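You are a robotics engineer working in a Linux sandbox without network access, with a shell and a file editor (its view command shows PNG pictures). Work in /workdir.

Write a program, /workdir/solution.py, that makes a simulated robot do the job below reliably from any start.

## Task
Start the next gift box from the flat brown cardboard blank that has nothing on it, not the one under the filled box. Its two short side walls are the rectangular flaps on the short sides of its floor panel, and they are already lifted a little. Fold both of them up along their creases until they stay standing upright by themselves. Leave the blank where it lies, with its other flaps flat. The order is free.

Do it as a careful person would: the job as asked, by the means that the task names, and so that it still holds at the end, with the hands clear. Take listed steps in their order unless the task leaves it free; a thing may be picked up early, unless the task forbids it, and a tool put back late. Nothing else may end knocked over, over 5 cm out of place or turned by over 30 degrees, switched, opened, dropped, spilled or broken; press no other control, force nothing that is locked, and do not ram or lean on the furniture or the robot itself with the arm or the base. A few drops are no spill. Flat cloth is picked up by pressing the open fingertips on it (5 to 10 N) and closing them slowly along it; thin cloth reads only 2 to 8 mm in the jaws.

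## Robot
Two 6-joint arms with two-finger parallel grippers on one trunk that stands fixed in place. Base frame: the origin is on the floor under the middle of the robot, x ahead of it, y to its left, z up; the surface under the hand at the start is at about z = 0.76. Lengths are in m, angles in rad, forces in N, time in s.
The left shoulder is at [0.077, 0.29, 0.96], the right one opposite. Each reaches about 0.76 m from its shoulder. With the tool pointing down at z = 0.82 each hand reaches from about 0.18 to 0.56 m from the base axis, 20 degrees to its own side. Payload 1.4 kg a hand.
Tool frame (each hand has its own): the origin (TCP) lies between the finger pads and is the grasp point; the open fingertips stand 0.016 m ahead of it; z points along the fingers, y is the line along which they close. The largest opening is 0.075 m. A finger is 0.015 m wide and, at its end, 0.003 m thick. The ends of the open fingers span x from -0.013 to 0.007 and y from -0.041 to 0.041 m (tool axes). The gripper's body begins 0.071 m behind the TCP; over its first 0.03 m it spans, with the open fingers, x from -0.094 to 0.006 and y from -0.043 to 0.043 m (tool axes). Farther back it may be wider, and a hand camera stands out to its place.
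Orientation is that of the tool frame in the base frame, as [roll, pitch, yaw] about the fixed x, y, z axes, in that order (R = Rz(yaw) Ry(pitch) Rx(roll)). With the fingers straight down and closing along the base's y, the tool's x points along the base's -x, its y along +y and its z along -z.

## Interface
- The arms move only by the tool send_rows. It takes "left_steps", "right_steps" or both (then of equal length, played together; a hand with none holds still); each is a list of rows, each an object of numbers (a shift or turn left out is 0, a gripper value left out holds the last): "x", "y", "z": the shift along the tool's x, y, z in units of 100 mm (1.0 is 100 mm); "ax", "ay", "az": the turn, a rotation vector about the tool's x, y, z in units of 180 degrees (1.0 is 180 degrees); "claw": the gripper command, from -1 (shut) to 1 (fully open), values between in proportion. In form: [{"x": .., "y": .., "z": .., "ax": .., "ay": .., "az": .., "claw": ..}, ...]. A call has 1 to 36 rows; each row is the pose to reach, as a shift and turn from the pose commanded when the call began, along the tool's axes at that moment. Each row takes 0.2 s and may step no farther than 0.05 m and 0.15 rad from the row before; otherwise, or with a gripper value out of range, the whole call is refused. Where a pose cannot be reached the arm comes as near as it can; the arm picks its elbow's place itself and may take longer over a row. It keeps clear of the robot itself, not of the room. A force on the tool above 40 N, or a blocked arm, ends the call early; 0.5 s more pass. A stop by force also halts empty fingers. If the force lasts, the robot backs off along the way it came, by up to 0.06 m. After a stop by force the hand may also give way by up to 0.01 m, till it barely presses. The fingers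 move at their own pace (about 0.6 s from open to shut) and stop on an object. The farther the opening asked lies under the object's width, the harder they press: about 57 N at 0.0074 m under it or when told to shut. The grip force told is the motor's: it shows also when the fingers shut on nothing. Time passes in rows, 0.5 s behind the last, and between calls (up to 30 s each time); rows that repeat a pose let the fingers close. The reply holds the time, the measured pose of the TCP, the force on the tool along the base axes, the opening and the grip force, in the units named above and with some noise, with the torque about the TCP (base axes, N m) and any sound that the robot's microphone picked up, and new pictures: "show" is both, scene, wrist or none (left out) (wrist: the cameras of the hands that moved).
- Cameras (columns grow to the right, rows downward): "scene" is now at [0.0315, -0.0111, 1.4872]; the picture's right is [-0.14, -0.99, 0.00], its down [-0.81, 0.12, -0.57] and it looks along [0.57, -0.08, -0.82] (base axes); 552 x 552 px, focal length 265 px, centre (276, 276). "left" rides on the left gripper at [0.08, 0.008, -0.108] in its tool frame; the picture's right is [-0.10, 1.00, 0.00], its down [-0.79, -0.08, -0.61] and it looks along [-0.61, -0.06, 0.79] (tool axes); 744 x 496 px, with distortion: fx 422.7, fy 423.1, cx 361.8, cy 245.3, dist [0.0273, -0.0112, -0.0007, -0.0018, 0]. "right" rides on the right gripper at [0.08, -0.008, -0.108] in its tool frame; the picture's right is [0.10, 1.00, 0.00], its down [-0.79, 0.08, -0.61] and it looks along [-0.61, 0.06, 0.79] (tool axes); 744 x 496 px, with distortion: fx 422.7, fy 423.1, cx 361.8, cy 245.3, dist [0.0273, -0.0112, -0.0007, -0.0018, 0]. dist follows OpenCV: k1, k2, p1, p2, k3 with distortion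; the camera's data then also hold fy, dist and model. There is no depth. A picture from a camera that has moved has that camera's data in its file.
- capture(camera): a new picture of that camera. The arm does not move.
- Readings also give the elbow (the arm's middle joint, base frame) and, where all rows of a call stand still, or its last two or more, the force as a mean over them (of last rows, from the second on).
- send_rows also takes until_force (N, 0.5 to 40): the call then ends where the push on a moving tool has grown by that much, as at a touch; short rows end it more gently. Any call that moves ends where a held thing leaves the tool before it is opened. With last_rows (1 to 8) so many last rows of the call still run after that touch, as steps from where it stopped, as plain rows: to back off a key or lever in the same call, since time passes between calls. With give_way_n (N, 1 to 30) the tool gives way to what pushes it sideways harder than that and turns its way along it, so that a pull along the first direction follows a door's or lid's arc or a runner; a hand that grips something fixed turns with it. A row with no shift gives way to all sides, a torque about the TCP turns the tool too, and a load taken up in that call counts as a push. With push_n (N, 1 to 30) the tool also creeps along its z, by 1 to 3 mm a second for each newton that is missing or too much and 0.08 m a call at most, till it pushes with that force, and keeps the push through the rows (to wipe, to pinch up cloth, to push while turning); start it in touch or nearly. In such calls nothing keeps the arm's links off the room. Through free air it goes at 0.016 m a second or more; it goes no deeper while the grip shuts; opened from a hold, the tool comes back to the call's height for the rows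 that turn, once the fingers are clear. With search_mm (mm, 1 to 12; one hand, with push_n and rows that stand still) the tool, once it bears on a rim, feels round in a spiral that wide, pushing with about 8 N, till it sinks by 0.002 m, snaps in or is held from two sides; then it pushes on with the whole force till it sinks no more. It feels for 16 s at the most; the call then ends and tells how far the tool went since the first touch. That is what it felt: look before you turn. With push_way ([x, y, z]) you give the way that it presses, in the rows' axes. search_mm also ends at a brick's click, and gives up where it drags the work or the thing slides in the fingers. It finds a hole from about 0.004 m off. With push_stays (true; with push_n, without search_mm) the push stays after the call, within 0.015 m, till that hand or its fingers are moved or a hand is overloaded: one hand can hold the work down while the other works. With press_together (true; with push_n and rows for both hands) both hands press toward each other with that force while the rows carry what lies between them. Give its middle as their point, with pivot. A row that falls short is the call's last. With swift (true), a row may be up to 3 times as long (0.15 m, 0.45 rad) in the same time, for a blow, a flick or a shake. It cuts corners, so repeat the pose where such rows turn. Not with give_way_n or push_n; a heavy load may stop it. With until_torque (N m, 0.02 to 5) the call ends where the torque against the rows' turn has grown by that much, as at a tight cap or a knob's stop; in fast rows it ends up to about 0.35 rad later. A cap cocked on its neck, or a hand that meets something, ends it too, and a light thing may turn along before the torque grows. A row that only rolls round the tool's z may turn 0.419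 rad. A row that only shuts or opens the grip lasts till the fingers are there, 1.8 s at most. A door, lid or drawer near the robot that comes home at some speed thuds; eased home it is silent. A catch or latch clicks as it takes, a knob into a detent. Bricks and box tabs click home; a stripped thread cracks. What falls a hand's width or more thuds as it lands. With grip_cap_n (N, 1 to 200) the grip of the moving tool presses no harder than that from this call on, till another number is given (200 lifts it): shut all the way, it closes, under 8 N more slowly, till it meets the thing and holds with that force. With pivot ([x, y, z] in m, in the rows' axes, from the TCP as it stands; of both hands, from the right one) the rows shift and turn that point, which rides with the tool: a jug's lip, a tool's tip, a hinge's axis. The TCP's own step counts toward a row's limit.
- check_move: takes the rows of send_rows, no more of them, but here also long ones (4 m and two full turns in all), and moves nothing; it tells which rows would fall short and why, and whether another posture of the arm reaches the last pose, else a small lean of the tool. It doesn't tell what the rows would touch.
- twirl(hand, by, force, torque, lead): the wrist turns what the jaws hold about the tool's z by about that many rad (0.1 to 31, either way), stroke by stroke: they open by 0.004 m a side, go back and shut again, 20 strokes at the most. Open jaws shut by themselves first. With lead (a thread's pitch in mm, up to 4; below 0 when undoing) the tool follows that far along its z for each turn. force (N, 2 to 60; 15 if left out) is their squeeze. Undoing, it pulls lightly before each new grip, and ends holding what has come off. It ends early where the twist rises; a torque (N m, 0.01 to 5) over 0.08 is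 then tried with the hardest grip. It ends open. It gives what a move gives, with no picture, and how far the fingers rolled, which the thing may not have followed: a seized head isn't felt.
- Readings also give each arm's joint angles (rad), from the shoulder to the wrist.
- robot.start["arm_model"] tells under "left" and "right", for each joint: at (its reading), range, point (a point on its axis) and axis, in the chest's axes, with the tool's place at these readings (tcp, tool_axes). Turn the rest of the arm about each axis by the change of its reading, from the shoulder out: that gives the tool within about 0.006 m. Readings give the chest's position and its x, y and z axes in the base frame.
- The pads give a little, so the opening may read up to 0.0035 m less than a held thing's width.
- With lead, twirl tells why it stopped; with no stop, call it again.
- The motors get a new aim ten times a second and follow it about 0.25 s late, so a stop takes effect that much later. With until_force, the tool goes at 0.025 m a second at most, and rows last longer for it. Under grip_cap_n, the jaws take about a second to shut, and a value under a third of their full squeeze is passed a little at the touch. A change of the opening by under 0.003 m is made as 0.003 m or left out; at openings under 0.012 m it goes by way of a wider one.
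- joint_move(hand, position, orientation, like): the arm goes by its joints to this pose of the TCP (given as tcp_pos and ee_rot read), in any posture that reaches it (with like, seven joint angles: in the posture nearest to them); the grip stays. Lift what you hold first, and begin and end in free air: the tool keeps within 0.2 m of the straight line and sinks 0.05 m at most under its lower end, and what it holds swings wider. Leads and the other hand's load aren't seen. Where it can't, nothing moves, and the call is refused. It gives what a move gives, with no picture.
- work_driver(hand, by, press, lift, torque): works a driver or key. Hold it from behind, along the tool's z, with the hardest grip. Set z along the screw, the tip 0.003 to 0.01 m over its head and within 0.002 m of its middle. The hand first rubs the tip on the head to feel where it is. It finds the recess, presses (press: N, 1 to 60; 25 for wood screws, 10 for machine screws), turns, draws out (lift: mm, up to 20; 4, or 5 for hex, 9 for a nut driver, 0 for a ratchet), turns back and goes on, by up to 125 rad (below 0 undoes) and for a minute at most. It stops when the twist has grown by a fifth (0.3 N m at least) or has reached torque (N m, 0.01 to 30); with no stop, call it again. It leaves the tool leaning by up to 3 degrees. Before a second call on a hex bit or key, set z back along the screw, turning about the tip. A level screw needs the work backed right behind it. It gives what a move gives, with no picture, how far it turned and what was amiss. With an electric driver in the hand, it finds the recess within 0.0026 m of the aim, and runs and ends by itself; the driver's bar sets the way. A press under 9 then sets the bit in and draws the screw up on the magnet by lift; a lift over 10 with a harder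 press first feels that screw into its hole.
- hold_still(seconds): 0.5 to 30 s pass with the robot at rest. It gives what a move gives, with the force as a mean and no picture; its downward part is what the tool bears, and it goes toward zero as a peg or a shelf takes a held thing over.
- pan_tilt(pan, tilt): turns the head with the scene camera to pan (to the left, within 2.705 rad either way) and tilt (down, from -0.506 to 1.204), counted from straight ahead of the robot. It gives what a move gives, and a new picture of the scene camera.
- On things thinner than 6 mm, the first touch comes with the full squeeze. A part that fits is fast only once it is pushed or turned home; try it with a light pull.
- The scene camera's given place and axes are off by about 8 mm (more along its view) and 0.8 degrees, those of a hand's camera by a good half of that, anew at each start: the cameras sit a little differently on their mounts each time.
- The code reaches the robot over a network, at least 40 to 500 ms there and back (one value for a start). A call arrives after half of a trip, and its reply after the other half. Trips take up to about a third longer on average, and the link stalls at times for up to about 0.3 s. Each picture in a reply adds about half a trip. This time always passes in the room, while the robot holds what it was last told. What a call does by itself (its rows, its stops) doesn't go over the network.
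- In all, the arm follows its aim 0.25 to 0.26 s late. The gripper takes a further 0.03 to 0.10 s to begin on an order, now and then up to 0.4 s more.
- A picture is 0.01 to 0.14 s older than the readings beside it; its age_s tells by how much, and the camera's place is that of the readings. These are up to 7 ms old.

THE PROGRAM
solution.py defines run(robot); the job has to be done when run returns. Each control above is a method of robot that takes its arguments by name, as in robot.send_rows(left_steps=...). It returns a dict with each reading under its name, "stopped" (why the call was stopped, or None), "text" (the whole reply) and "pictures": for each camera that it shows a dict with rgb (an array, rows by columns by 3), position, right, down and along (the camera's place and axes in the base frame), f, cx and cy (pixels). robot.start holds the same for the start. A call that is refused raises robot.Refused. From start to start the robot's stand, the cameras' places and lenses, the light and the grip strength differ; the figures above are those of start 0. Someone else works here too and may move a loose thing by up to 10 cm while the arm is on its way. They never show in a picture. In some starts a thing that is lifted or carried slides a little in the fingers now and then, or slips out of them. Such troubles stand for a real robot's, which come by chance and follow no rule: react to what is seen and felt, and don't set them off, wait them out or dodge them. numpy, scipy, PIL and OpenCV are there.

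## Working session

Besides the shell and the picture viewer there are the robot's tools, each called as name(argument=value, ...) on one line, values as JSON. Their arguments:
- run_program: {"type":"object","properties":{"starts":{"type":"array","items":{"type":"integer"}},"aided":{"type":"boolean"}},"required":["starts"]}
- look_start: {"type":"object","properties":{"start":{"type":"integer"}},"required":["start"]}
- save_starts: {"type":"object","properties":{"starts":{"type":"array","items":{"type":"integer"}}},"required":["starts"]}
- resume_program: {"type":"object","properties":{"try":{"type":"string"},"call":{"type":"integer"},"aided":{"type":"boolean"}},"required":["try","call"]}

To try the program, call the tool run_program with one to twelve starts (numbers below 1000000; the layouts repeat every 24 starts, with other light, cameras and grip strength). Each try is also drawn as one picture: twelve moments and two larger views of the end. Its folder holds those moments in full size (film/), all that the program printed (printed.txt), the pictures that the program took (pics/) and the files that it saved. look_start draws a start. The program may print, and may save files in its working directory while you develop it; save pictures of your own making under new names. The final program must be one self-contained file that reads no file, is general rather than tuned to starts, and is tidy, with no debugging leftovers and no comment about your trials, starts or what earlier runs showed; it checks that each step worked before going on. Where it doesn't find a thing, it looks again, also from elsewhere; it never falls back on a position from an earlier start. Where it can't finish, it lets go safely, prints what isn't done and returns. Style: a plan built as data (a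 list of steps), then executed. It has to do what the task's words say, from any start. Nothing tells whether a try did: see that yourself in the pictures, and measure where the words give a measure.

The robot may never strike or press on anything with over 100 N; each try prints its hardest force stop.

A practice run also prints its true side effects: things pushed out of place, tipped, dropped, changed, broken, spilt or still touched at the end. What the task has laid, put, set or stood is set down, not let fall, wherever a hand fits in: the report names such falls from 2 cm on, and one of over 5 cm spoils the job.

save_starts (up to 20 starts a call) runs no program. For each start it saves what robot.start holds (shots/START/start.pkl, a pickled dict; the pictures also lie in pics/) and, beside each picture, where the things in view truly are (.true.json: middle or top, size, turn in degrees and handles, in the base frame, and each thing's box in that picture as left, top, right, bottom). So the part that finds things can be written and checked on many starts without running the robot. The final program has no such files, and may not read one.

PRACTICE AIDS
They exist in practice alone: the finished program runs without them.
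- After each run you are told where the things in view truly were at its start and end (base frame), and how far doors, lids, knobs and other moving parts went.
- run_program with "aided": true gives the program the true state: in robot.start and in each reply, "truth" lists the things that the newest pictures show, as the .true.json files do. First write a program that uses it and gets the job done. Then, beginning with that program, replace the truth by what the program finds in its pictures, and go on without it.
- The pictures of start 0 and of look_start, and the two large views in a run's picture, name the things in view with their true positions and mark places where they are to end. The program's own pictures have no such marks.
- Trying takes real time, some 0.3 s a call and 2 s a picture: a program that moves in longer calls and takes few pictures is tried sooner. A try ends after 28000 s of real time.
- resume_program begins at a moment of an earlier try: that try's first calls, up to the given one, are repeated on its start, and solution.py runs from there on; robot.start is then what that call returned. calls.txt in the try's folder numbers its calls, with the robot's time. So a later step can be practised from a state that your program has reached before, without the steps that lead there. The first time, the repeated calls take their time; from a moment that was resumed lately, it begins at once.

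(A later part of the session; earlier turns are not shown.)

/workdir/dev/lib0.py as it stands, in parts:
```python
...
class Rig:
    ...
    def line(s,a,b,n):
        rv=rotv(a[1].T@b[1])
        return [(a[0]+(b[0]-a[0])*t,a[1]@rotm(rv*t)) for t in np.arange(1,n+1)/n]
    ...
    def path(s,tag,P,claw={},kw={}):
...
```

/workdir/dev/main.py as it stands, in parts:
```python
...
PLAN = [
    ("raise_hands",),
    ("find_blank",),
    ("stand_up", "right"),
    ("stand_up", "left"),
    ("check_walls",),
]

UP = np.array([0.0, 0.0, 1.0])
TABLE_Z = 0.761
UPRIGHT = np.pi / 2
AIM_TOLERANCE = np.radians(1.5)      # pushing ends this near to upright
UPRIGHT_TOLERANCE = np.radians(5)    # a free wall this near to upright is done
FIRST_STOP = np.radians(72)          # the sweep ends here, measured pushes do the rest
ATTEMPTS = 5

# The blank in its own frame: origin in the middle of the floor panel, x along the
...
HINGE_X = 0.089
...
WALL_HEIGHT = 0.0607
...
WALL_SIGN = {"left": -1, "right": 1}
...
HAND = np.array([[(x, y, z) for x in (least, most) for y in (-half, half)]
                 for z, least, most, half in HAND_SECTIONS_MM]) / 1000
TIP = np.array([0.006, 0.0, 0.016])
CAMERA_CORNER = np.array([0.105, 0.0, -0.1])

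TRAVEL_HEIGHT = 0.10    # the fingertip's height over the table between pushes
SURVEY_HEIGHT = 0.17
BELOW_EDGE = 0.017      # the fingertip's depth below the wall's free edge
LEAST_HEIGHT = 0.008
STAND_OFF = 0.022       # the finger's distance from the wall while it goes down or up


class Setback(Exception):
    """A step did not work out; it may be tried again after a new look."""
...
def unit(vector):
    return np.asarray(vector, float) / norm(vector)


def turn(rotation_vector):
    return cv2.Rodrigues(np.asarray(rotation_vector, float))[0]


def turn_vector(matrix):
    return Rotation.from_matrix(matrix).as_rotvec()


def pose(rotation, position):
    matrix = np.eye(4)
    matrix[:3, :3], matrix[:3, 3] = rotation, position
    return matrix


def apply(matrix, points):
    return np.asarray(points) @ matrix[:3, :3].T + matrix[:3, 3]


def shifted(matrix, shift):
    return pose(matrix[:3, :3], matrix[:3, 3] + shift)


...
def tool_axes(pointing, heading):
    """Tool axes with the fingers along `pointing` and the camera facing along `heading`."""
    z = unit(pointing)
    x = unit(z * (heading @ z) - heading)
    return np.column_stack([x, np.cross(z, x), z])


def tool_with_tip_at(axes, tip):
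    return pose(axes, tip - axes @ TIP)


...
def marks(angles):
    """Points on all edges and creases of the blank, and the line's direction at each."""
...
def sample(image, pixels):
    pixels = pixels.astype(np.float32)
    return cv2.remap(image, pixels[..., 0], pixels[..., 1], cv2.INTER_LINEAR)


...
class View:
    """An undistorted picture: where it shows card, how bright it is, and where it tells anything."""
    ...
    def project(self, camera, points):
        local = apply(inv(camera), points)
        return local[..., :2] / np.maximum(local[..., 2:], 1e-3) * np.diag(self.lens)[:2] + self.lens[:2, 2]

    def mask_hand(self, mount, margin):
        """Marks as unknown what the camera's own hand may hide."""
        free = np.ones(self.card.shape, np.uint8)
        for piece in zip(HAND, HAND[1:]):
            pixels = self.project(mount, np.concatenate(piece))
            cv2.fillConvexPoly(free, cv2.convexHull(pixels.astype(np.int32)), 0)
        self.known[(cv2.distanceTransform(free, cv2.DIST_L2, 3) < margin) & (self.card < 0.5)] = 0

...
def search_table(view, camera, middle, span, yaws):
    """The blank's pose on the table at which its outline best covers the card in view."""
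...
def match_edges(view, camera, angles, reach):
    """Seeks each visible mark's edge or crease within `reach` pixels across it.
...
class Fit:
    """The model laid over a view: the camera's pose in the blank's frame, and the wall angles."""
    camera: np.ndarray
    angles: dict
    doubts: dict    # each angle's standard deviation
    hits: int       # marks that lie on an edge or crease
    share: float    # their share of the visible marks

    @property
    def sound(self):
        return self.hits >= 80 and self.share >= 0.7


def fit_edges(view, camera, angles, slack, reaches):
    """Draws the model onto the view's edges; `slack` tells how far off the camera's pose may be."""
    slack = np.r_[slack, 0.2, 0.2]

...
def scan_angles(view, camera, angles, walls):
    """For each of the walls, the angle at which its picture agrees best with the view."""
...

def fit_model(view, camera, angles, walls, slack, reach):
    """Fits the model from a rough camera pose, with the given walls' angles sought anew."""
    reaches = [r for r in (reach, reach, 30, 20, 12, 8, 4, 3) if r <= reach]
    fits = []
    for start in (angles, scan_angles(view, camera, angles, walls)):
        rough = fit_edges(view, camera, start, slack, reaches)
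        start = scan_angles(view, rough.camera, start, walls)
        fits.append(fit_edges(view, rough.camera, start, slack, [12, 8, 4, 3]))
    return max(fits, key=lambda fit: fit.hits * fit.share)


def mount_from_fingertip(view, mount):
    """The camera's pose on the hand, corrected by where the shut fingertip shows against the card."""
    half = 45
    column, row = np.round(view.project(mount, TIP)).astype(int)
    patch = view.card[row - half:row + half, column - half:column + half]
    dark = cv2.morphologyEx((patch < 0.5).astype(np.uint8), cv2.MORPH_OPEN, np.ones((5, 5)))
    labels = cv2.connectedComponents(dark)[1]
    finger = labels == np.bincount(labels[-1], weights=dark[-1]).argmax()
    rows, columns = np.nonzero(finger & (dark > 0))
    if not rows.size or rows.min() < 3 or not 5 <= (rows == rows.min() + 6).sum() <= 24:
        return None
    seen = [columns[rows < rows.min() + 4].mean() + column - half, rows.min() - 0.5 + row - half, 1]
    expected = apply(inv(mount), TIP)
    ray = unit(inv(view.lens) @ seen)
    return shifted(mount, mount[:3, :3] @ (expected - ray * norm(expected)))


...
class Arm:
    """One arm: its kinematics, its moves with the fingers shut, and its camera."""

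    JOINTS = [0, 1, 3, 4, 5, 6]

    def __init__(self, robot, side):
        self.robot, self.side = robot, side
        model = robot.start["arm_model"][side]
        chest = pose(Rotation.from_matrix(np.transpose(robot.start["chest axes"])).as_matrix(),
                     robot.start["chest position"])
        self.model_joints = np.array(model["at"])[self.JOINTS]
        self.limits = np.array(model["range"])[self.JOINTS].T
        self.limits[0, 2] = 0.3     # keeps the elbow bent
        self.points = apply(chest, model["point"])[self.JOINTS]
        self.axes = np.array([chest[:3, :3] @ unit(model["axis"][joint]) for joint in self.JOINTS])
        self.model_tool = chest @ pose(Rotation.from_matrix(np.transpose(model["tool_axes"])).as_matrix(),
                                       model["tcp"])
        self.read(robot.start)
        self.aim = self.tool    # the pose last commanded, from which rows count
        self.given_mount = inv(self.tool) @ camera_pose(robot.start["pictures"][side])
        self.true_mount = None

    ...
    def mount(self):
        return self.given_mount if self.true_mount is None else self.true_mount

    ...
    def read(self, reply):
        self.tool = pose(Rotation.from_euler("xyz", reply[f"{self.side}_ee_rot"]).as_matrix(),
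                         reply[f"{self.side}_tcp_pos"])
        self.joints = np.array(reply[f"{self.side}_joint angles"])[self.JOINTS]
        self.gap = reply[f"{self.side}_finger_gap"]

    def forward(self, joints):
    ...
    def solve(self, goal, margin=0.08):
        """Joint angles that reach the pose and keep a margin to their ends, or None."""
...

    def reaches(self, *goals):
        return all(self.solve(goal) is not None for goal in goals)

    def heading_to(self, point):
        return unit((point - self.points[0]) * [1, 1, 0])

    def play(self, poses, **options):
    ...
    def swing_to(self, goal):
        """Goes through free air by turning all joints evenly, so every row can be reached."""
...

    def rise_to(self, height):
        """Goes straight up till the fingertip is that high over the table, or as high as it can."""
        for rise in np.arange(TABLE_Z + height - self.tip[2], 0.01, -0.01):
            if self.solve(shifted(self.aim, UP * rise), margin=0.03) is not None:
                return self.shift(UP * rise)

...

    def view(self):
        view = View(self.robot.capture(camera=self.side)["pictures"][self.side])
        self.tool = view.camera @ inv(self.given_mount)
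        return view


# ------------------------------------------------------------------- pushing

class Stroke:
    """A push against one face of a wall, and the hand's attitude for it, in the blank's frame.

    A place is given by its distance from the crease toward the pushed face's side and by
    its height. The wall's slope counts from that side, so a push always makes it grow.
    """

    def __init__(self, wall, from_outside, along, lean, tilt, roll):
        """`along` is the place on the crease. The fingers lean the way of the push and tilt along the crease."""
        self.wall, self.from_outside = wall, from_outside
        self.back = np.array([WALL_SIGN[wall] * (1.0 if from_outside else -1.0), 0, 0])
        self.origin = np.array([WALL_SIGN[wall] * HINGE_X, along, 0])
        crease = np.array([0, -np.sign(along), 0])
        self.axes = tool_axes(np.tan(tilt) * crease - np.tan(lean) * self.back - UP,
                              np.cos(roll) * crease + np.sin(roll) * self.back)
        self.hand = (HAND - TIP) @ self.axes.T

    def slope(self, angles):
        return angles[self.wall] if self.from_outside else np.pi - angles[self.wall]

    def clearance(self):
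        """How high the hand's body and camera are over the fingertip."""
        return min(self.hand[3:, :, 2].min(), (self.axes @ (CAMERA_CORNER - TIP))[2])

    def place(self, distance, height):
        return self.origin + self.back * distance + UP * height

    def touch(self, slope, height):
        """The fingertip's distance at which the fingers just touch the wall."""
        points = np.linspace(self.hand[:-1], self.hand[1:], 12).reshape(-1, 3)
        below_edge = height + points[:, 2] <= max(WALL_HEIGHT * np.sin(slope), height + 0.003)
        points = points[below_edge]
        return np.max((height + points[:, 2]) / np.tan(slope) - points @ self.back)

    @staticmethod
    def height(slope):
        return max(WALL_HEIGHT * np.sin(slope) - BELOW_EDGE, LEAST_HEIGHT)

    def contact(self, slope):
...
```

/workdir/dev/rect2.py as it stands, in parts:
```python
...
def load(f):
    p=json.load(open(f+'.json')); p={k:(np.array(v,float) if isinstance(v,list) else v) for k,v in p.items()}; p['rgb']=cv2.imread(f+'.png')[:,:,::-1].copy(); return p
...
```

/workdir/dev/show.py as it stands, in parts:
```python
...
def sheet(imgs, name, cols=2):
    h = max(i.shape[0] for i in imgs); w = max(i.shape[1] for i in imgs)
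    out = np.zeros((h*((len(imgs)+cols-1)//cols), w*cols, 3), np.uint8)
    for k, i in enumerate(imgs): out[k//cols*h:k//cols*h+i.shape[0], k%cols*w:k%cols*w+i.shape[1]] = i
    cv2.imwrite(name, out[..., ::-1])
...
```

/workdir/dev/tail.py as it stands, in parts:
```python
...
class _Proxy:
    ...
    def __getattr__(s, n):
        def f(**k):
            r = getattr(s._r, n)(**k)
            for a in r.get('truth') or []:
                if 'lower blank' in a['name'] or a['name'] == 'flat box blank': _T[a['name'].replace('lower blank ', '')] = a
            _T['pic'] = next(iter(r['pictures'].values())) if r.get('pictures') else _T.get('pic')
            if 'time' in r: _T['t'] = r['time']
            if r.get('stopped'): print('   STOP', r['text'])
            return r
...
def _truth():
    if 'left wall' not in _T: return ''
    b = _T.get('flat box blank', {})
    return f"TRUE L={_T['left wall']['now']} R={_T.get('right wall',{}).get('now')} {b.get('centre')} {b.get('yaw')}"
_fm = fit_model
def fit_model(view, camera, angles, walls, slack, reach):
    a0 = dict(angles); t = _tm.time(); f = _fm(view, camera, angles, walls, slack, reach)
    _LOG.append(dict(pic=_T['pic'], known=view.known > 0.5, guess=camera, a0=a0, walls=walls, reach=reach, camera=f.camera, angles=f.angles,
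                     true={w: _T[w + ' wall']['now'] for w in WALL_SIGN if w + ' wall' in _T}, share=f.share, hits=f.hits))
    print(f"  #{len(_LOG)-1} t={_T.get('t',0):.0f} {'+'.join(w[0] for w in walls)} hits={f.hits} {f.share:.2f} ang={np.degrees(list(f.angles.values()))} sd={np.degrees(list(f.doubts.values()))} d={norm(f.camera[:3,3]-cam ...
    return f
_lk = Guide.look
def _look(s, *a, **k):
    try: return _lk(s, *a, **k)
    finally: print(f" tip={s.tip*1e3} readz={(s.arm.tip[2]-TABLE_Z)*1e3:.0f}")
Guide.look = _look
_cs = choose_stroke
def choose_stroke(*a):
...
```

```bash
cd /workdir; cp dev/main.py dev/main_v1.py; python - <<'EOF'
import re
s = open('dev/main.py').read()
def sub(a, b):
    global s
    assert s.count(a) == 1, (s.count(a), a)
    s = s.replace(a, b)

sub('''TRAVEL_HEIGHT = 0.10    # the fingertip's height over the table between pushes
SURVEY_HEIGHT = 0.17
BELOW_EDGE = 0.017      # the fingertip's depth below the wall's free edge
LEAST_HEIGHT = 0.008
STAND_OFF = 0.022       # the finger's distance from the wall while it goes down or up
''', '''HOVER_HEIGHT = 0.11     # the fingertip's height over the table before and after a push
SURVEY_HEIGHT = 0.17
PARK_HEIGHT = 0.26
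BELOW_EDGE = 0.017      # the fingertip's depth below the wall's free edge
LEAST_HEIGHT = 0.008
STAND_OFF = 0.022       # the finger's distance from the wall while it goes down or up

# The straighter the elbow, the farther the hand may lie from where it is read.
GOOD_BEND = 1.1
LEAST_BEND = 0.8
''')

sub('''    @property
    def sound(self):
        return self.hits >= 80 and self.share >= 0.7
''', '''    @property
    def sound(self):
        return self.hits >= 80 and self.share >= 0.6

    def measured(self, walls):
        """The angles of those walls that the view shows well enough."""
        return {wall: self.angles[wall] for wall in walls if self.doubts[wall] < np.radians(4)}
''')

a = s.index('def fit_model('); b = s.index('def mount_from_fingertip(')
s = s[:a] + '''def fit_model(view, camera, angles, walls, slack, reach):
    """Fits the model from a rough camera pose, with the given walls' angles sought anew."""
    reaches = [r for r in (reach, reach, 30, 20, 12, 8, 4, 3) if r <= reach]
    swing = 1.5 * reach / view.lens[0, 0]
    fits = []
    for right, down in [(0, 0), (0, 1), (0, -1), (1, 0), (-1, 0), (1, 1), (1, -1), (-1, 1), (-1, -1)]:
        swung = camera @ pose(turn([-down * swing, right * swing, 0]), np.zeros(3))
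        for start in (angles, scan_angles(view, swung, angles, walls)):
            rough = fit_edges(view, swung, start, slack, reaches)
            start = scan_angles(view, rough.camera, start, walls)
            fits.append(fit_edges(view, rough.camera, start, slack, [12, 8, 4, 3]))
        best = max(fits, key=lambda fit: fit.hits * fit.share)
        if best.sound:
            break
    return best


''' + s[b:]

sub('''    JOINTS = [0, 1, 3, 4, 5, 6]
''', '''    JOINTS = [0, 1, 3, 4, 5, 6]
    ELBOW = 2
''')
sub("        self.limits[0, 2] = 0.3     # keeps the elbow bent\n", "        self.limits[0, self.ELBOW] = 0.2\n")
sub('''        self.gap = reply[f"{self.side}_finger_gap"]
''', '')
sub('''    def reaches(self, *goals):
        return all(self.solve(goal) is not None for goal in goals)
''', '''    def reaches(self, goal, bend):
        """Whether the pose can be reached with the elbow bent that much or more."""
        joints = self.solve(goal)
        return joints is not None and joints[self.ELBOW] >= bend
''')
a = s.index('    def rise_to('); b = s.index('    def view(self):')
s = s[:a] + '''    def withdraw(self, height):
        """Draws the fingers back along themselves till their tip is that high, or as far as it can."""
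        pointing = self.aim[:3, 2]
        bend = min(self.joints[self.ELBOW] - 0.1, LEAST_BEND)
        for rise in np.arange(TABLE_Z + height - self.tip[2], 0.01, -0.01):
            shift = pointing * rise / pointing[2]
            if self.reaches(shifted(self.aim, shift), bend):
                return self.shift(shift)

    def park(self):
        """Goes high up and to its own side, clear of the table and of the head camera's view."""
        ahead = np.array([1.0, 0, 0])
        place = self.points[0] * [1, 1, 0] + ahead * 0.25 + UP * (TABLE_Z + PARK_HEIGHT)
        goal = tool_with_tip_at(tool_axes(0.4 * ahead - UP, ahead), place)
        if not np.allclose(self.aim, goal, atol=0.005):
            self.withdraw(PARK_HEIGHT - 0.04)
            self.swing_to(goal)

''' + s[b:]

a = s.index('# ------------------------------------------------------------------- pushing')
s = s[:a] + '''# ------------------------------------------------------------------- pushing

class Stroke:
    """A push against one face of a wall, and the hand's attitude for it, in the blank's frame.

    A place is given by its distance from the crease toward the pushed face's side and by
    its height. The wall's slope counts from that side, so a push always makes it grow.
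    """

    def __init__(self, wall, from_outside, along, lean, tilt):
        """`along` is the place on the crease. The fingers lean the way of the push and tilt along the crease."""
        self.wall, self.from_outside = wall, from_outside
        self.back = np.array([WALL_SIGN[wall] * (1.0 if from_outside else -1.0), 0, 0])
        self.origin = np.array([WALL_SIGN[wall] * HINGE_X, along, 0])
        crease = np.array([0, -np.sign(along), 0])
        self.axes = tool_axes(np.tan(tilt) * crease - np.tan(lean) * self.back - UP, crease)
        self.hand = np.linspace(HAND[:-1] - TIP, HAND[1:] - TIP, 12).reshape(-1, 3) @ self.axes.T

    def slope(self, angles):
        return angles[self.wall] if self.from_outside else np.pi - angles[self.wall]

    def place(self, distance, height):
        return self.origin + self.back * distance + UP * height

    @staticmethod
    def height(slope):
        return max(WALL_HEIGHT * np.sin(slope) - BELOW_EDGE, LEAST_HEIGHT)

    def touch(self, slope, height):
        """The fingertip's distance at which the fingers just touch the wall."""
        points = self.hand[height + self.hand[:, 2] <= max(WALL_HEIGHT * np.sin(slope), height + 0.003)]
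        return np.max((height + points[:, 2]) / np.tan(slope) - points @ self.back)

    def contact(self, slope):
        return self.place(self.touch(slope, self.height(slope)), self.height(slope))

    def entry(self, slope):
        """The place beside the wall, below its free edge, from which the push begins."""
        return self.place(WALL_HEIGHT * max(np.cos(slope), 0) + STAND_OFF, self.height(slope))

    def drawn_back(self, place, height):
        """The place at that height from which the fingers go along themselves to `place`."""
        pointing = self.axes[:, 2]
        return place + pointing * (height - place[2]) / pointing[2]


def choose_stroke(arm, blank, wall, angles):
    """The stroke with which this arm's fingers get best under the wall, or None."""
    near_end = np.sign(apply(inv(blank), arm.points[0])[1] - 0.1)
    attitudes = [(0, 0.02), (10, 0.02), (20, 0.02), (30, 0.02), (30, 0.04), (35, 0.04), (40, 0.04)]
    for lean, bend, (tilt, along) in product((25, 15, 5), (GOOD_BEND, LEAST_BEND), attitudes):
        stroke = Stroke(wall, angles[wall] < UPRIGHT, near_end * along, *np.radians([lean, tilt]))
        ends = [stroke.entry(stroke.slope(angles)), stroke.contact(UPRIGHT)]
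        places = ends + [stroke.drawn_back(place, HOVER_HEIGHT) for place in ends]
        if all(arm.reaches(blank @ tool_with_tip_at(stroke.axes, place), bend) for place in places):
            return stroke
    return None


class Guide:
    """Steers one arm by its camera. Each look corrects where the arm's readings put the blank."""

    SLACK = np.array([0.02, 0.02, 0.015, 0.07, 0.07, 0.07])

    def __init__(self, arm, blank, angles):
        self.arm, self.blank, self.angles = arm, blank, angles
        self.skew = np.eye(3)   # turns the tool's read axes into its true ones

    @property
    def tip(self):
        return apply(inv(self.blank), self.arm.tip)

    def look(self, wall, reach, view=None):
        """Finds the blank within `reach` pixels of where it should show; tells whether the wall was measured."""
        arm = self.arm
        view = view or arm.view()
        view.mask_hand(arm.mount, 35 if arm.true_mount is None else 18)
        camera = tool_with_tip_at(arm.tool[:3, :3] @ self.skew, arm.tip) @ arm.mount
        fit = fit_model(view, inv(self.blank) @ camera, self.angles, [wall], self.SLACK, reach)
        tool = self.blank @ fit.camera @ inv(arm.mount)
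        skew = arm.tool[:3, :3].T @ tool[:3, :3]
        if not fit.sound or norm(turn_vector(skew)) > np.radians(15):
            raise Setback(f"the {arm.side} hand's camera doesn't show the blank where it was")
        self.blank, self.skew = shifted(self.blank, arm.tip - apply(tool, TIP)), skew
        measured = fit.measured([wall])
        self.angles.update(measured)
        return bool(measured)

    def survey(self, wall):
        """Measures the free wall from above, with the fingertip in front of the blank's floor."""
        arm = self.arm
        for share in (0.5, 1.0, 0.0):
            target = apply(self.blank, [WALL_SIGN[wall] * HINGE_X * share, 0.01, 0])
            arm.swing_to(arm.pose_facing(target))
            view = arm.view()
            if arm.true_mount is None:
                arm.true_mount = mount_from_fingertip(view, arm.given_mount)
            if self.look(wall, 50, view):
                return
        raise Setback(f"the {arm.side} hand's camera doesn't show the {wall} wall")

    def go(self, *places, **options):
        """Takes the fingertip through places in the blank's frame."""
        self.arm.shift(*(self.blank[:3, :3] @ (place - self.tip) for place in places), **options)

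    def enter(self, stroke):
        """Takes the fingertip down beside the wall, and makes up for what the soft joints fall short."""
        slope = stroke.slope(self.angles)
        entry = stroke.entry(slope)
        self.arm.swing_to(self.blank @ tool_with_tip_at(stroke.axes, stroke.drawn_back(entry, HOVER_HEIGHT)))
        self.look(stroke.wall, 50)
        self.go(stroke.drawn_back(entry, entry[2] + 0.03))
        for _ in range(6):
            self.look(stroke.wall, 20)
            if abs(stroke.slope(self.angles) - slope) > np.radians(10):
                raise Setback(f"the {stroke.wall} wall is not where it was")
            if np.all(np.abs(entry - self.tip) < (0.008, 0.01, 0.004)):
                return
            self.go(entry, step=0.008, until_force=25)
        raise Setback(f"the fingers don't get down beside the {stroke.wall} wall")

    def sweep(self, stroke):
        """Lifts the wall along its arc, to a little short of upright."""
        slope = stroke.slope(self.angles)
        last = max(SWEEP_END, slope - np.radians(5))
        stops = np.linspace(min(slope, last), last, int(abs(last - slope) / np.radians(15)) + 2)
        for start, end in zip(stops, stops[1:]):
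            self.go(*map(stroke.contact, np.linspace(start, end, 6)), step=0.006)
            self.look(stroke.wall, 20)
        if stroke.slope(self.angles) < last - np.radians(20):
            raise Setback(f"the fingers missed the {stroke.wall} wall")

    def nudge(self, stroke):
        """Pushes the wall on by most of what it lacks, again and again, till it is upright."""
        for _ in range(10):
            slope, height = stroke.slope(self.angles), self.tip[2]
            if slope > UPRIGHT - AIM_TOLERANCE:
                return
            goal = min(slope + np.radians(12), UPRIGHT - 0.25 * (UPRIGHT - slope))
            push = stroke.touch(slope, height) - stroke.touch(goal, height)
            self.go(self.tip - stroke.back * push, step=0.002)
            if not self.look(stroke.wall, 12):
                return

    def fold(self, wall):
        """Pushes the wall upright from the side that it leans to, and takes the hand off it."""
        stroke = choose_stroke(self.arm, self.blank, wall, self.angles)
        if stroke is None:
            raise Setback(f"the {wall} wall is out of the {self.arm.side} arm's reach")
        self.enter(stroke)
        self.sweep(stroke)
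        self.nudge(stroke)
        self.go(self.tip + stroke.back * 0.012, step=0.006)
        self.arm.withdraw(HOVER_HEIGHT + 0.01)


# ----------------------------------------------------------------------- job

class Job:
    """The steps that the plan names."""

    HEAD_VIEWS = [(0.0, 1.0), (0.35, 0.9), (-0.35, 0.9), (0.0, 0.7), (0.0, 1.2)]
    HEAD_SLACK = np.array([0.04, 0.04, 0.008, 0.015, 0.015, 0.08])

    def __init__(self, robot):
        self.robot = robot
        self.arms = [Arm(robot, side) for side in ("left", "right")]
        self.blank = None
        self.angles = dict.fromkeys(WALL_SIGN, np.radians(30))

    def upright(self, wall):
        return abs(self.angles[wall] - UPRIGHT) < UPRIGHT_TOLERANCE

    def arm_for(self, wall):
        """The arm on the wall's side of the blank, or the other one if only that reaches it."""
        leftward = WALL_SIGN[wall] * self.blank[1, 0]
        for arm in self.arms if leftward > 0 else self.arms[::-1]:
            if choose_stroke(arm, self.blank, wall, self.angles):
                return arm
        raise Setback(f"the {wall} wall is out of reach")

    def park_hands(self):
        for arm in self.arms:
            arm.park()

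    def find_blank(self):
        """Finds the blank whose whole outline and floor lie bare; gives the walls that were measured."""
        for pan, tilt in self.HEAD_VIEWS:
            view = View(self.robot.pan_tilt(pan=pan, tilt=tilt)["pictures"]["scene"])
            rough = search_table(view, view.camera, (0.5, 0.0), 0.35, np.radians(np.arange(0, 360, 4)))
            fit = fit_model(view, inv(rough) @ view.camera, self.angles, WALL_SIGN, self.HEAD_SLACK, 12)
            if fit.sound:
                blank = view.camera @ inv(fit.camera)
                self.blank = pose(turn(UP * np.arctan2(blank[1, 0], blank[0, 0])), [*blank[:2, 3], TABLE_Z])
                self.angles.update(fit.measured(WALL_SIGN))
                return fit.measured(WALL_SIGN)
        raise Setback("the bare blank is not in sight")

    def stand_up(self, wall):
        """Folds one wall till it is seen to stand upright with the hand off it."""
        guide = Guide(self.arm_for(wall), self.blank, self.angles)
        guide.survey(wall)
        for _ in range(3):
            if not self.upright(wall):
                guide.fold(wall)
                guide.survey(wall)
        guide.arm.park()
        if not self.upright(wall):
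            raise Setback(f"the {wall} wall doesn't stay upright")

    def check_walls(self):
        """Looks at both walls with the hands clear, and goes back to one that isn't seen to stand."""
        measured = self.find_blank()
        for wall in WALL_SIGN:
            if wall not in measured or not self.upright(wall):
                self.stand_up(wall)

    def attempt(self, *steps):
        """Runs the steps; tells whether they all worked."""
        try:
            for name, *arguments in steps:
                getattr(self, name)(*arguments)
        except (Setback, self.robot.Refused) as setback:
            print("Setback:", setback)
            return False
        return True


def run(robot):
    job = Job(robot)
    for number, step in enumerate(PLAN):
        if not (job.attempt(step) or any(job.attempt(*RECOVERY, step) for _ in range(RETRIES))):
            job.attempt(("park_hands",))
            print("Not done:", ", ".join(" ".join(step) for step in PLAN[number:]))
            return
    print("Both side walls stand upright.")
'''
sub('''    def heading_to(self, point):
        return unit((point - self.points[0]) * [1, 1, 0])
''', '''    def pose_facing(self, target):
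        """A pose over the table from which the camera sees the fingertip in front of the target."""
        heading = unit((target - self.points[0]) * [1, 1, 0])
        for tilt in np.radians([0, 10, 20, 30]):
            axes = tool_axes(np.tan(tilt) * heading - UP, heading)
            ray = axes @ (TIP - self.mount[:3, 3])
            goal = tool_with_tip_at(axes, target + ray * SURVEY_HEIGHT / ray[2])
            if self.reaches(goal, GOOD_BEND):
                return goal
        raise Setback(f"the {self.side} hand can't get over the blank")
''')
sub('''    ("raise_hands",),
    ("find_blank",),
    ("stand_up", "right"),
    ("stand_up", "left"),
    ("check_walls",),
]
''', '''    ("park_hands",),
    ("find_blank",),
    ("stand_up", "right"),
    ("stand_up", "left"),
    ("check_walls",),
]
RECOVERY = [("park_hands",), ("find_blank",)]   # comes before a failed step is tried again
RETRIES = 5
''')
sub('''FIRST_STOP = np.radians(72)          # the sweep ends here, measured pushes do the rest
ATTEMPTS = 5
''', '''SWEEP_END = np.radians(72)           # from here on, measured pushes do the rest
''')
sub('''CAMERA_CORNER = np.array([0.105, 0.0, -0.1])
''', '')
open('dev/main.py','w').write(s)
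EOF
cat > /tmp/t.py <<'EOF'
import sys, re, time; sys.path.insert(0,'/workdir/dev')
from show import *
np.set_printoptions(precision=1, suppress=True, linewidth=200)
class R: pass
for n,c in ((0,(0.502,-0.021)),(22,(0.467,0.014)),(1,(0.431,0.05))):
  for d in [(0,0),(0.01,-0.01),(0.02,0),(0.05,0),(0.1,0),(0,-0.1),(0,0.1),(-0.1,0)]:
    R.start = pickle.load(open(f'/workdir/shots/{n}/start.pkl','rb'))
    B = M.pose(M.turn(M.UP*np.radians(-45)), [c[0]+d[0],c[1]+d[1],0.761])
    out=f'{n} {d}'
    for w in ('right','left'):
        a = M.Arm(R,w); a.joints = np.array([0.,-0.237,1.8,1.2,1.57,0]); t=time.time()
        ang = dict.fromkeys(M.WALL_SIGN, np.radians(30))
        s = M.choose_stroke(a,B,w,ang)
        if s is None: out+=f' | {w} None'; continue
        z=s.axes[:,2]; e=s.entry(ang[w])
        el=[np.degrees(a.solve(B@M.tool_with_tip_at(s.axes,p))[2]) for p in (s.drawn_back(e,0.11), e, s.contact(M.UPRIGHT), s.drawn_back(s.contact(M.UPRIGHT),0.11))]
        try: sv = np.degrees(a.solve(a.pose_facing(M.apply(B,[M.WALL_SIGN[w]*0.045,0.01,0])))[2])
        except M.Setback: sv=0
        out+=f" | {w} lean={np.degrees(np.arctan2(-z@s.back,-z[2])):.0f} tilt={np.degrees(np.arctan2(z[1],-z[2])):.0f} al={s.origin[1]} {np.array(el)} sv={sv:.0f} {time.time()-t:.1f}s"
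    print(out)
EOF
python /tmp/t.py
```

```text
0 (0, 0) | right lean=15 tilt=40 al=-0.04 [72.9 67.6 85.5 89.8] sv=73 0.1s | left lean=25 tilt=0 al=-0.02 [130.3 129.3 109.2 111. ] sv=88 0.0s
0 (0.01, -0.01) | right lean=15 tilt=35 al=-0.04 [53.7 51.  73.6 75.8] sv=72 0.3s | left lean=25 tilt=0 al=-0.02 [127.4 125.9 105.2 107.4] sv=83 0.0s
0 (0.02, 0) | right lean=15 tilt=40 al=-0.04 [63.8 56.8 77.7 82.7] sv=66 0.2s | left lean=25 tilt=0 al=-0.02 [125.9 124.4 103.8 106. ] sv=82 0.0s
0 (0.05, 0) | right lean=5 tilt=40 al=-0.04 [71.2 55.3 74.9 84.2] sv=94 0.3s | left lean=25 tilt=0 al=-0.02 [119.  116.7  95.1  97.9] sv=73 0.0s
0 (0.1, 0) | right None | left lean=25 tilt=0 al=-0.02 [106.2 102.6  78.   82. ] sv=95 0.0s
0 (0, -0.1) | right lean=15 tilt=35 al=-0.04 [46.3 53.  78.9 76.7] sv=87 0.2s | left lean=25 tilt=0 al=-0.02 [119.5 115.8  92.1  95.8] sv=65 0.0s
0 (0, 0.1) | right lean=15 tilt=35 al=-0.04 [60.3 48.2 65.5 73. ] sv=92 0.2s | left lean=25 tilt=0 al=-0.02 [132.5 134.8 118.3 118.2] sv=74 0.0s
0 (-0.1, 0) | right lean=25 tilt=30 al=-0.02 [66.1 74.7 90.6 87.1] sv=73 0.0s | left lean=25 tilt=0 al=-0.02 [148.4 151.1 132.3 132.2] sv=85 0.0s
22 (0, 0) | right lean=25 tilt=40 al=-0.04 [68.5 69.3 86.8 88.6] sv=79 0.1s | left lean=25 tilt=0 al=-0.02 [139.4 140.7 122.3 122.9] sv=74 0.0s
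22 (0.01, -0.01) | right lean=25 tilt=35 al=-0.04 [46.5 52.8 74.8 74. ] sv=78 0.1s | left lean=25 tilt=0 al=-0.02 [137.  137.6 118.8 119.7] sv=68 0.0s
22 (0.02, 0) | right lean=25 tilt=40 al=-0.04 [58.6 58.9 79.1 81.3] sv=72 0.1s | left lean=25 tilt=0 al=-0.02 [135.4 136.  117.3 118.2] sv=67 0.0s
22 (0.05, 0) | right lean=15 tilt=40 al=-0.04 [68.4 58.7 77.3 84. ] sv=99 0.2s | left lean=25 tilt=0 al=-0.02 [129.  128.6 109.4 110.9] sv=89 0.0s
22 (0.1, 0) | right None | left lean=25 tilt=0 al=-0.02 [117.2 115.5  94.7  97.1] sv=74 0.0s
22 (0, -0.1) | right lean=25 tilt=40 al=-0.04 [52.9 65.1 87.9 83.7] sv=93 0.1s | left lean=25 tilt=0 al=-0.02 [131.  129.2 107.9 110.3] sv=83 0.0s
22 (0, 0.1) | right lean=25 tilt=35 al=-0.04 [55.6 49.1 65.9 71.5] sv=94 0.1s | left lean=25 tilt=0 al=-0.02 [138.4 143.2 128.8 127.2] sv=89 0.0s
22 (-0.1, 0) | right lean=25 tilt=30 al=-0.02 [82.2 87.6 99.6 97.6] sv=76 0.0s | left lean=25 tilt=0 al=-0.02 [155.4 162.1 144.  142.2] sv=99 0.0s
1 (0, 0) | right lean=25 tilt=35 al=-0.04 [73.9 75.1 88.8 90. ] sv=82 0.1s | left lean=25 tilt=0 al=-0.02 [146.7 151.1 134.1 133.1] sv=90 0.0s
1 (0.01, -0.01) | right lean=25 tilt=35 al=-0.04 [69.2 71.2 86.2 87. ] sv=81 0.1s | left lean=25 tilt=0 al=-0.02 [144.9 148.3 131.  130.4] sv=86 0.0s
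1 (0.02, 0) | right lean=25 tilt=35 al=-0.04 [64.8 65.8 81.6 83. ] sv=76 0.1s | left lean=25 tilt=0 al=-0.02 [143.1 146.5 129.4 128.9] sv=85 0.0s
1 (0.05, 0) | right lean=25 tilt=35 al=-0.04 [47.2 47.8 69.1 71. ] sv=66 0.1s | left lean=25 tilt=0 al=-0.02 [137.3 139.3 122.1 122.1] sv=76 0.0s
1 (0.1, 0) | right lean=15 tilt=40 al=-0.04 [62.4 46.5 67.4 76.8] sv=90 0.2s | left lean=25 tilt=0 al=-0.02 [126.4 126.8 108.6 109.6] sv=90 0.0s
1 (0, -0.1) | right lean=25 tilt=35 al=-0.04 [66.2 75.9 94.  90.1] sv=70 0.0s | left lean=25 tilt=0 al=-0.02 [141.3 141.7 122.  123. ] sv=70 0.0s
1 (0, 0.1) | right lean=25 tilt=35 al=-0.04 [71.3 63.6 74.  80.7] sv=94 0.0s | left lean=25 tilt=0 al=-0.02 [141.9 149.7 137.7 134.5] sv=102 0.0s
1 (-0.1, 0) | right lean=25 tilt=20 al=-0.02 [75.1 83.3 92.5 88.7] sv=77 0.0s | left lean=15 tilt=0 al=-0.02 [151.1 162.4 144.5 138.9] sv=111 0.1s
```

```bash
cd /workdir; python - <<'EOF'
s = open('dev/main.py').read()
def sub(a, b):
    global s
    assert s.count(a) == 1, (s.count(a), a)
    s = s.replace(a, b)
sub('''    def reaches(self, goal, bend):
        """Whether the pose can be reached with the elbow bent that much or more."""
        joints = self.solve(goal)
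        return joints is not None and joints[self.ELBOW] >= bend
''', '''    def bend(self, goal):
        """How far the elbow is bent at this pose; 0 where it can't be reached."""
        joints = self.solve(goal)
        return 0 if joints is None else joints[self.ELBOW]
''')
sub("            if self.reaches(goal, GOOD_BEND):\n", "            if self.bend(goal) >= GOOD_BEND:\n")
sub('''        bend = min(self.joints[self.ELBOW] - 0.1, LEAST_BEND)
''', '''        least_bend = min(self.joints[self.ELBOW] - 0.1, LEAST_BEND)
''')
sub("            if self.reaches(shifted(self.aim, shift), bend):\n", "            if self.bend(shifted(self.aim, shift)) > least_bend:\n")
a = s.index('def choose_stroke('); b = s.index('class Guide:')
s = s[:a] + '''def choose_stroke(arm, blank, wall, angles):
    """The stroke that gets best under the wall while the arm's elbow stays well bent, or None."""
    def bend(stroke):
        ends = [stroke.entry(stroke.slope(angles)), stroke.contact(UPRIGHT)]
        places = ends + [stroke.drawn_back(place, HOVER_HEIGHT) for place in ends]
        return min(GOOD_BEND, *(arm.bend(blank @ tool_with_tip_at(stroke.axes, place)) for place in places))

    near_end = np.sign(apply(inv(blank), arm.points[0])[1] - 0.1)
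    tilts = [(0, 0.02), (10, 0.02), (20, 0.02), (30, 0.02), (30, 0.04), (35, 0.04), (40, 0.04)]
    best = max((Stroke(wall, angles[wall] < UPRIGHT, near_end * along, *np.radians([lean, tilt]))
                for lean, (tilt, along) in product((25, 20, 15, 10, 5), tilts)), key=bend)
    return best if bend(best) >= LEAST_BEND else None


''' + s[b:]
open('dev/main.py','w').write(s)

t = open('dev/tail.py').read()
a = t.index('_cs = choose_stroke'); b = t.index('_mf = ')
t = t[:a] + '''_en = Guide.enter
def _enter(g, s):
    z = s.axes[:, 2]
    print(f"  stroke {g.arm.side} {s.wall} out={s.from_outside} along={s.origin[1]} lean={np.degrees(np.arctan2(-z@s.back,-z[2])):.0f} tilt={np.degrees(np.arctan2(z[1],-z[2])):.0f} entry={s.entry(s.slope(g.angles))*1e3}")
    return _en(g, s)
Guide.enter = _enter
''' + t[b:]
t = t.replace('''finally: print(f" tip={s.tip*1e3} readz={(s.arm.tip[2]-TABLE_Z)*1e3:.0f}")''', '''finally: print(f" tip={s.tip*1e3} lag={(apply(s.arm.aim,TIP)-s.arm.tip)*1e3} elb={np.degrees(s.arm.joints[2]):.0f} skew={np.degrees(norm(turn_vector(s.skew))):.1f}")''')
t = t.replace("end='' if walls else '\\n')", "end='' if len(walls) == 1 else '\\n')").replace("walls=walls,", "walls=list(walls),")
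t = t.replace("if r.get('stopped'): print('   STOP', r['text'])", "if r.get('stopped'): print('   STOP', r['stopped'])")
t = t.replace("{b.get('centre')} {b.get('yaw')}", "{b.get('centre',[0,0])[:2]} {b.get('yaw')}")
open('dev/tail.py','w').write(t)
EOF
python /tmp/t.py | head -9
cat > /tmp/t2.py <<'EOF'
import sys, re, time; sys.path.insert(0,'/workdir/dev')
from show import *
np.set_printoptions(precision=1, suppress=True, linewidth=200)
for run,ks in (('009_start22',(0,2,5,8,9,11)),('009_start1',(0,17,18,19,20,21)),('009_start9',(12,19))):
    L = pickle.load(open(f'/workdir/runs/{run}/log.pkl','rb'))
    for k in ks:
        e=L[k]; v=M.View(e['pic']); v.known=e['known'].astype(np.float32); t=time.time()
        head = not e['walls']
        f = M.fit_model(v,e['guess'],e['a0'],list(M.WALL_SIGN) if head else e['walls'], M.Job.HEAD_SLACK if head else M.Guide.SLACK, e['reach'])
        print(run,k,head,f.hits,f'{f.share:.2f}',np.degrees(list(f.angles.values())),np.degrees(list(f.doubts.values())),e['true'],f'{time.time()-t:.1f}s')
EOF
python /tmp/t2.py
```

```text
0 (0, 0) | right lean=15 tilt=40 al=-0.04 [72.9 67.6 85.5 89.8] sv=73 0.6s | left lean=25 tilt=0 al=-0.02 [130.3 129.3 109.2 111. ] sv=88 0.2s
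0 (0.01, -0.01) | right lean=10 tilt=40 al=-0.04 [78.  69.8 86.9 92.6] sv=72 0.6s | left lean=25 tilt=0 al=-0.02 [127.4 125.9 105.2 107.4] sv=83 0.2s
0 (0.02, 0) | right lean=10 tilt=40 al=-0.04 [74.5 64.7 82.6 89.1] sv=66 0.6s | left lean=25 tilt=0 al=-0.02 [125.9 124.4 103.8 106. ] sv=82 0.2s
0 (0.05, 0) | right lean=5 tilt=40 al=-0.04 [71.2 55.3 74.9 84.2] sv=94 0.8s | left lean=25 tilt=0 al=-0.02 [119.  116.7  95.1  97.9] sv=73 0.2s
0 (0.1, 0) | right None | left lean=25 tilt=0 al=-0.02 [106.2 102.6  78.   82. ] sv=95 0.2s
0 (0, -0.1) | right lean=10 tilt=40 al=-0.04 [72.5 71.3 91.8 93.1] sv=87 0.6s | left lean=25 tilt=0 al=-0.02 [119.5 115.8  92.1  95.8] sv=65 0.3s
0 (0, 0.1) | right lean=10 tilt=40 al=-0.04 [82.4 66.9 79.1 89.5] sv=92 0.6s | left lean=25 tilt=0 al=-0.02 [132.5 134.8 118.3 118.2] sv=74 0.1s
0 (-0.1, 0) | right lean=25 tilt=30 al=-0.02 [66.1 74.7 90.6 87.1] sv=73 0.3s | left lean=25 tilt=0 al=-0.02 [148.4 151.1 132.3 132.2] sv=85 0.4s
22 (0, 0) | right lean=25 tilt=40 al=-0.04 [68.5 69.3 86.8 88.6] sv=79 0.5s | left lean=25 tilt=0 al=-0.02 [139.4 140.7 122.3 122.9] sv=74 0.3s
009_start22 0 True 540 0.79 [28.1 24.9] [2.1 7.1] {'left': 30.0, 'right': 30.0} 0.2s
009_start22 2 False 178 0.49 [33.8  6.1] [1.6 7.1] {'left': 30.0, 'right': 30.0} 1.7s
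009_start22 5 False 176 0.50 [34.5  3.2] [1.5 6.5] {'left': 30.0, 'right': 30.0} 1.8s
009_start22 8 False 152 0.42 [32.9  9.5] [1.7 6.1] {'left': 30.0, 'right': 30.0} 1.8s
009_start22 9 True 547 0.80 [28.1 24. ] [2.1 6.7] {'left': 30.0, 'right': 23.3} 0.2s
009_start22 11 False 320 0.94 [29.4 23.5] [0.8 0.5] {'left': 30.0, 'right': 23.3} 0.6s
009_start1 0 True 523 0.76 [28.6 31.6] [2.4 8.5] {'left': 30.0, 'right': 30.0} 0.1s
009_start1 17 True 474 0.73 [71.3 94.2] [1.8 2.1] {'left': 72.2, 'right': 92.3} 0.2s
009_start1 18 True 486 0.75 [71.  94.3] [1.7 2. ] {'left': 72.2, 'right': 92.3} 0.2s
009_start1 19 True 517 0.75 [70.6 94.5] [1.5 2. ] {'left': 72.2, 'right': 92.3} 0.1s
009_start1 20 True 505 0.75 [70.8 93.9] [1.5 2.1] {'left': 72.2, 'right': 92.3} 0.1s
009_start1 21 True 492 0.75 [71.1 93.8] [1.7 2. ] {'left': 72.2, 'right': 92.3} 0.2s
009_start9 12 True 444 0.70 [28.3 92.7] [3.  2.3] {'left': 29.9, 'right': 89.8} 0.2s
009_start9 19 True 468 0.76 [28.1 91.4] [3.  2.2] {'left': 29.9, 'right': 89.8} 0.2s
```

```bash
cd /workdir; sed -n '/^def fit_edges/,/^def scan_angles/p' dev/main.py | tail -14; cat >> dev/show.py <<'EOF'
def misses(e, cam=None, ang=None, zoom=1):
    v = M.View(e['pic']); v.known = e['known'].astype(np.float32)
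    cam = e['camera'] if cam is None else cam; ang = ang or e['angles']
    img = cv2.undistort(np.array(e['pic']['rgb'], np.uint8), v.lens, np.array(e['pic'].get('dist', np.zeros(5)), float)).copy()
    img = cv2.resize(img, None, fx=zoom, fy=zoom, interpolation=cv2.INTER_CUBIC)
    chosen, normals, found, good = M.match_edges(v, cam, ang, 3)
    p = v.project(cam, M.marks(ang)[0][chosen]); err = ((p-found)*normals).sum(1)
    for (x, y), g, r in zip(p, good, err):
        cv2.circle(img, (int(round((x+.5)*zoom-.5)), int(round((y+.5)*zoom-.5))), 2 if not (g and abs(r)<2) else 1, (0,255,0) if g and abs(r)<2 else (255,0,0) if not g else (255,255,0), -1)
    return img
EOF
cat > /tmp/t2.py <<'EOF'
import sys; sys.path.insert(0,'/workdir/dev')
from show import *
def E(run,k): return pickle.load(open(f'/workdir/runs/{run}/log.pkl','rb'))[k]
im=[misses(E(*a)) for a in (('009_start3',4),('009_start16',8),('008_start0',18),('009_start16',4))]
h=misses(E('009_start9',12),zoom=4); im.append(h[900:1396,700:1444])
h=misses(E('009_start1',0),zoom=4); im.append(h[900:1396,650:1394])
sheet(im,'/tmp/a.png')
EOF
python /tmp/t2.py
```

```text
        chosen, normals, found, good = match_edges(view, *state(x), reach)
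        scale = max(reach / 4, 0.8)
        for _ in range(3):
            error = misfit(x)
            slope = np.column_stack([(misfit(x + 1e-5 * axis) - error) / 1e-5 for axis in np.eye(8)])
            weight = good / (1 + (error / scale) ** 2) ** 2 / (10 * scale ** 2)
            covariance = inv(slope.T @ (slope * weight[:, None]) + np.diag(slack ** -2))
            x = x - covariance @ (slope.T @ (weight * error) + x / slack ** 2)
    hits = int((good & (np.abs(misfit(x)) < 2)).sum())
    doubts = dict(zip(WALL_SIGN, np.sqrt(np.diag(covariance)[6:])))
    return Fit(*state(x), doubts, hits, hits / max(len(chosen), 1))


def scan_angles(view, camera, angles, walls):
```

View /tmp/a.png

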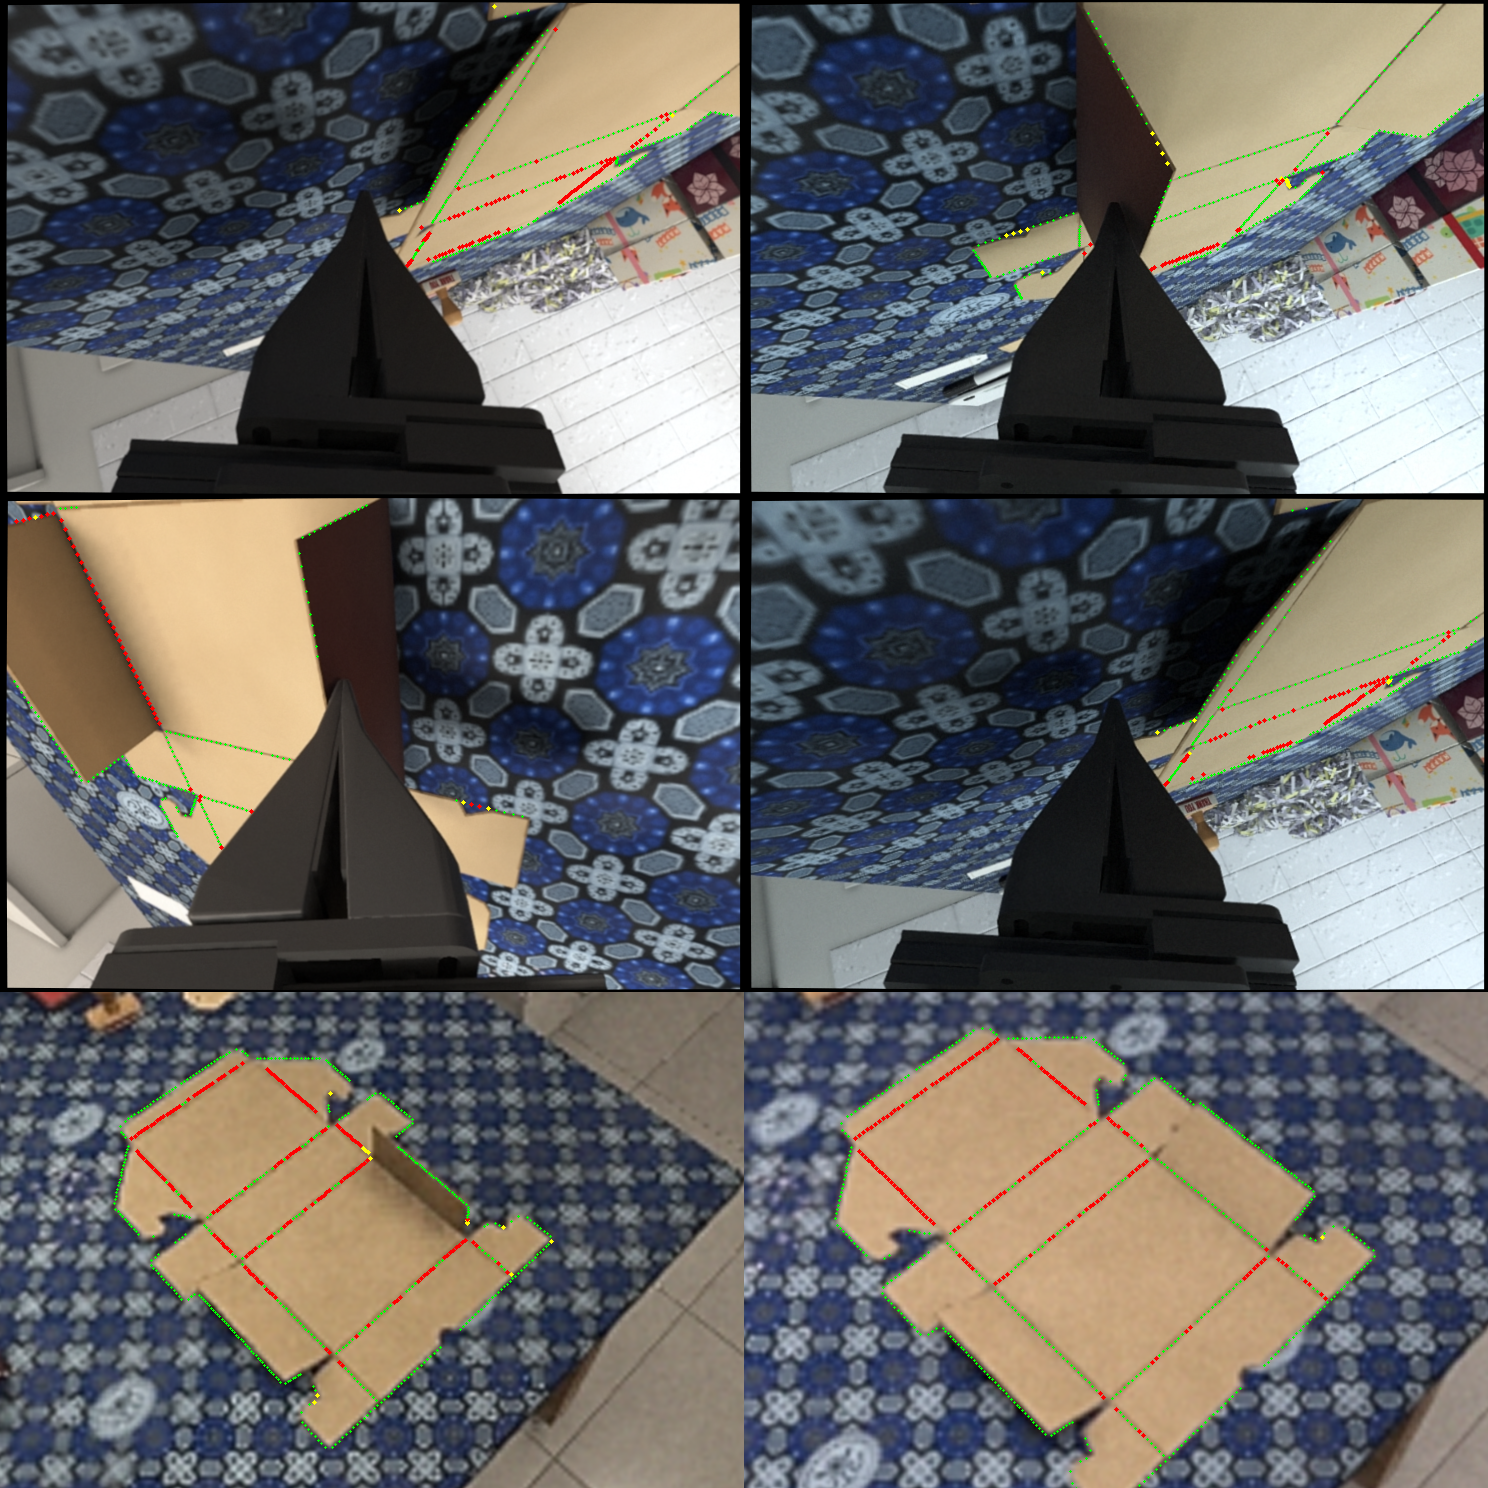

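```bash
cd /workdir; cat > /tmp/t2.py <<'EOF'
import sys; sys.path.insert(0,'/workdir/dev')
from show import *
def E(run,k): return pickle.load(open(f'/workdir/runs/{run}/log.pkl','rb'))[k]
ims=[]
for a,sg in ((('008_start0',18),-1),(('009_start3',18),-1),(('009_start16',9),1),(('009_start16',18),-1)):
    e=E(*a); v=M.View(e['pic'])
    img = cv2.undistort(np.array(e['pic']['rgb'], np.uint8), v.lens, np.array(e['pic'].get('dist', np.zeros(5)), float))
    xs=np.arange(80,165,1/8); ys=np.arange(55,140,1/8)
    X,Y=np.meshgrid(xs,ys); P=np.dstack([sg*X,Y,0*X])/1000
    o=M.sample(img,v.project(e['camera'],P)).copy()
    for g in range(80,165,10): cv2.line(o,((g-80)*8,0),((g-80)*8,15),(255,255,0)); cv2.putText(o,str(g),((g-80)*8,28),0,0.4,(255,255,0))
    for g in range(60,140,10): cv2.line(o,(0,(g-55)*8),(15,(g-55)*8),(255,255,0)); cv2.putText(o,str(g),(18,(g-55)*8),0,0.4,(255,255,0))
    cv2.polylines(o,[((np.array(M.HALF_OUTLINE_MM)-[80,55])*8).astype(np.int32)],False,(255,0,0),1)
    ims.append(o)
sheet(ims,'/tmp/a.png')
EOF
python /tmp/t2.py
```

```text
(no output)
```

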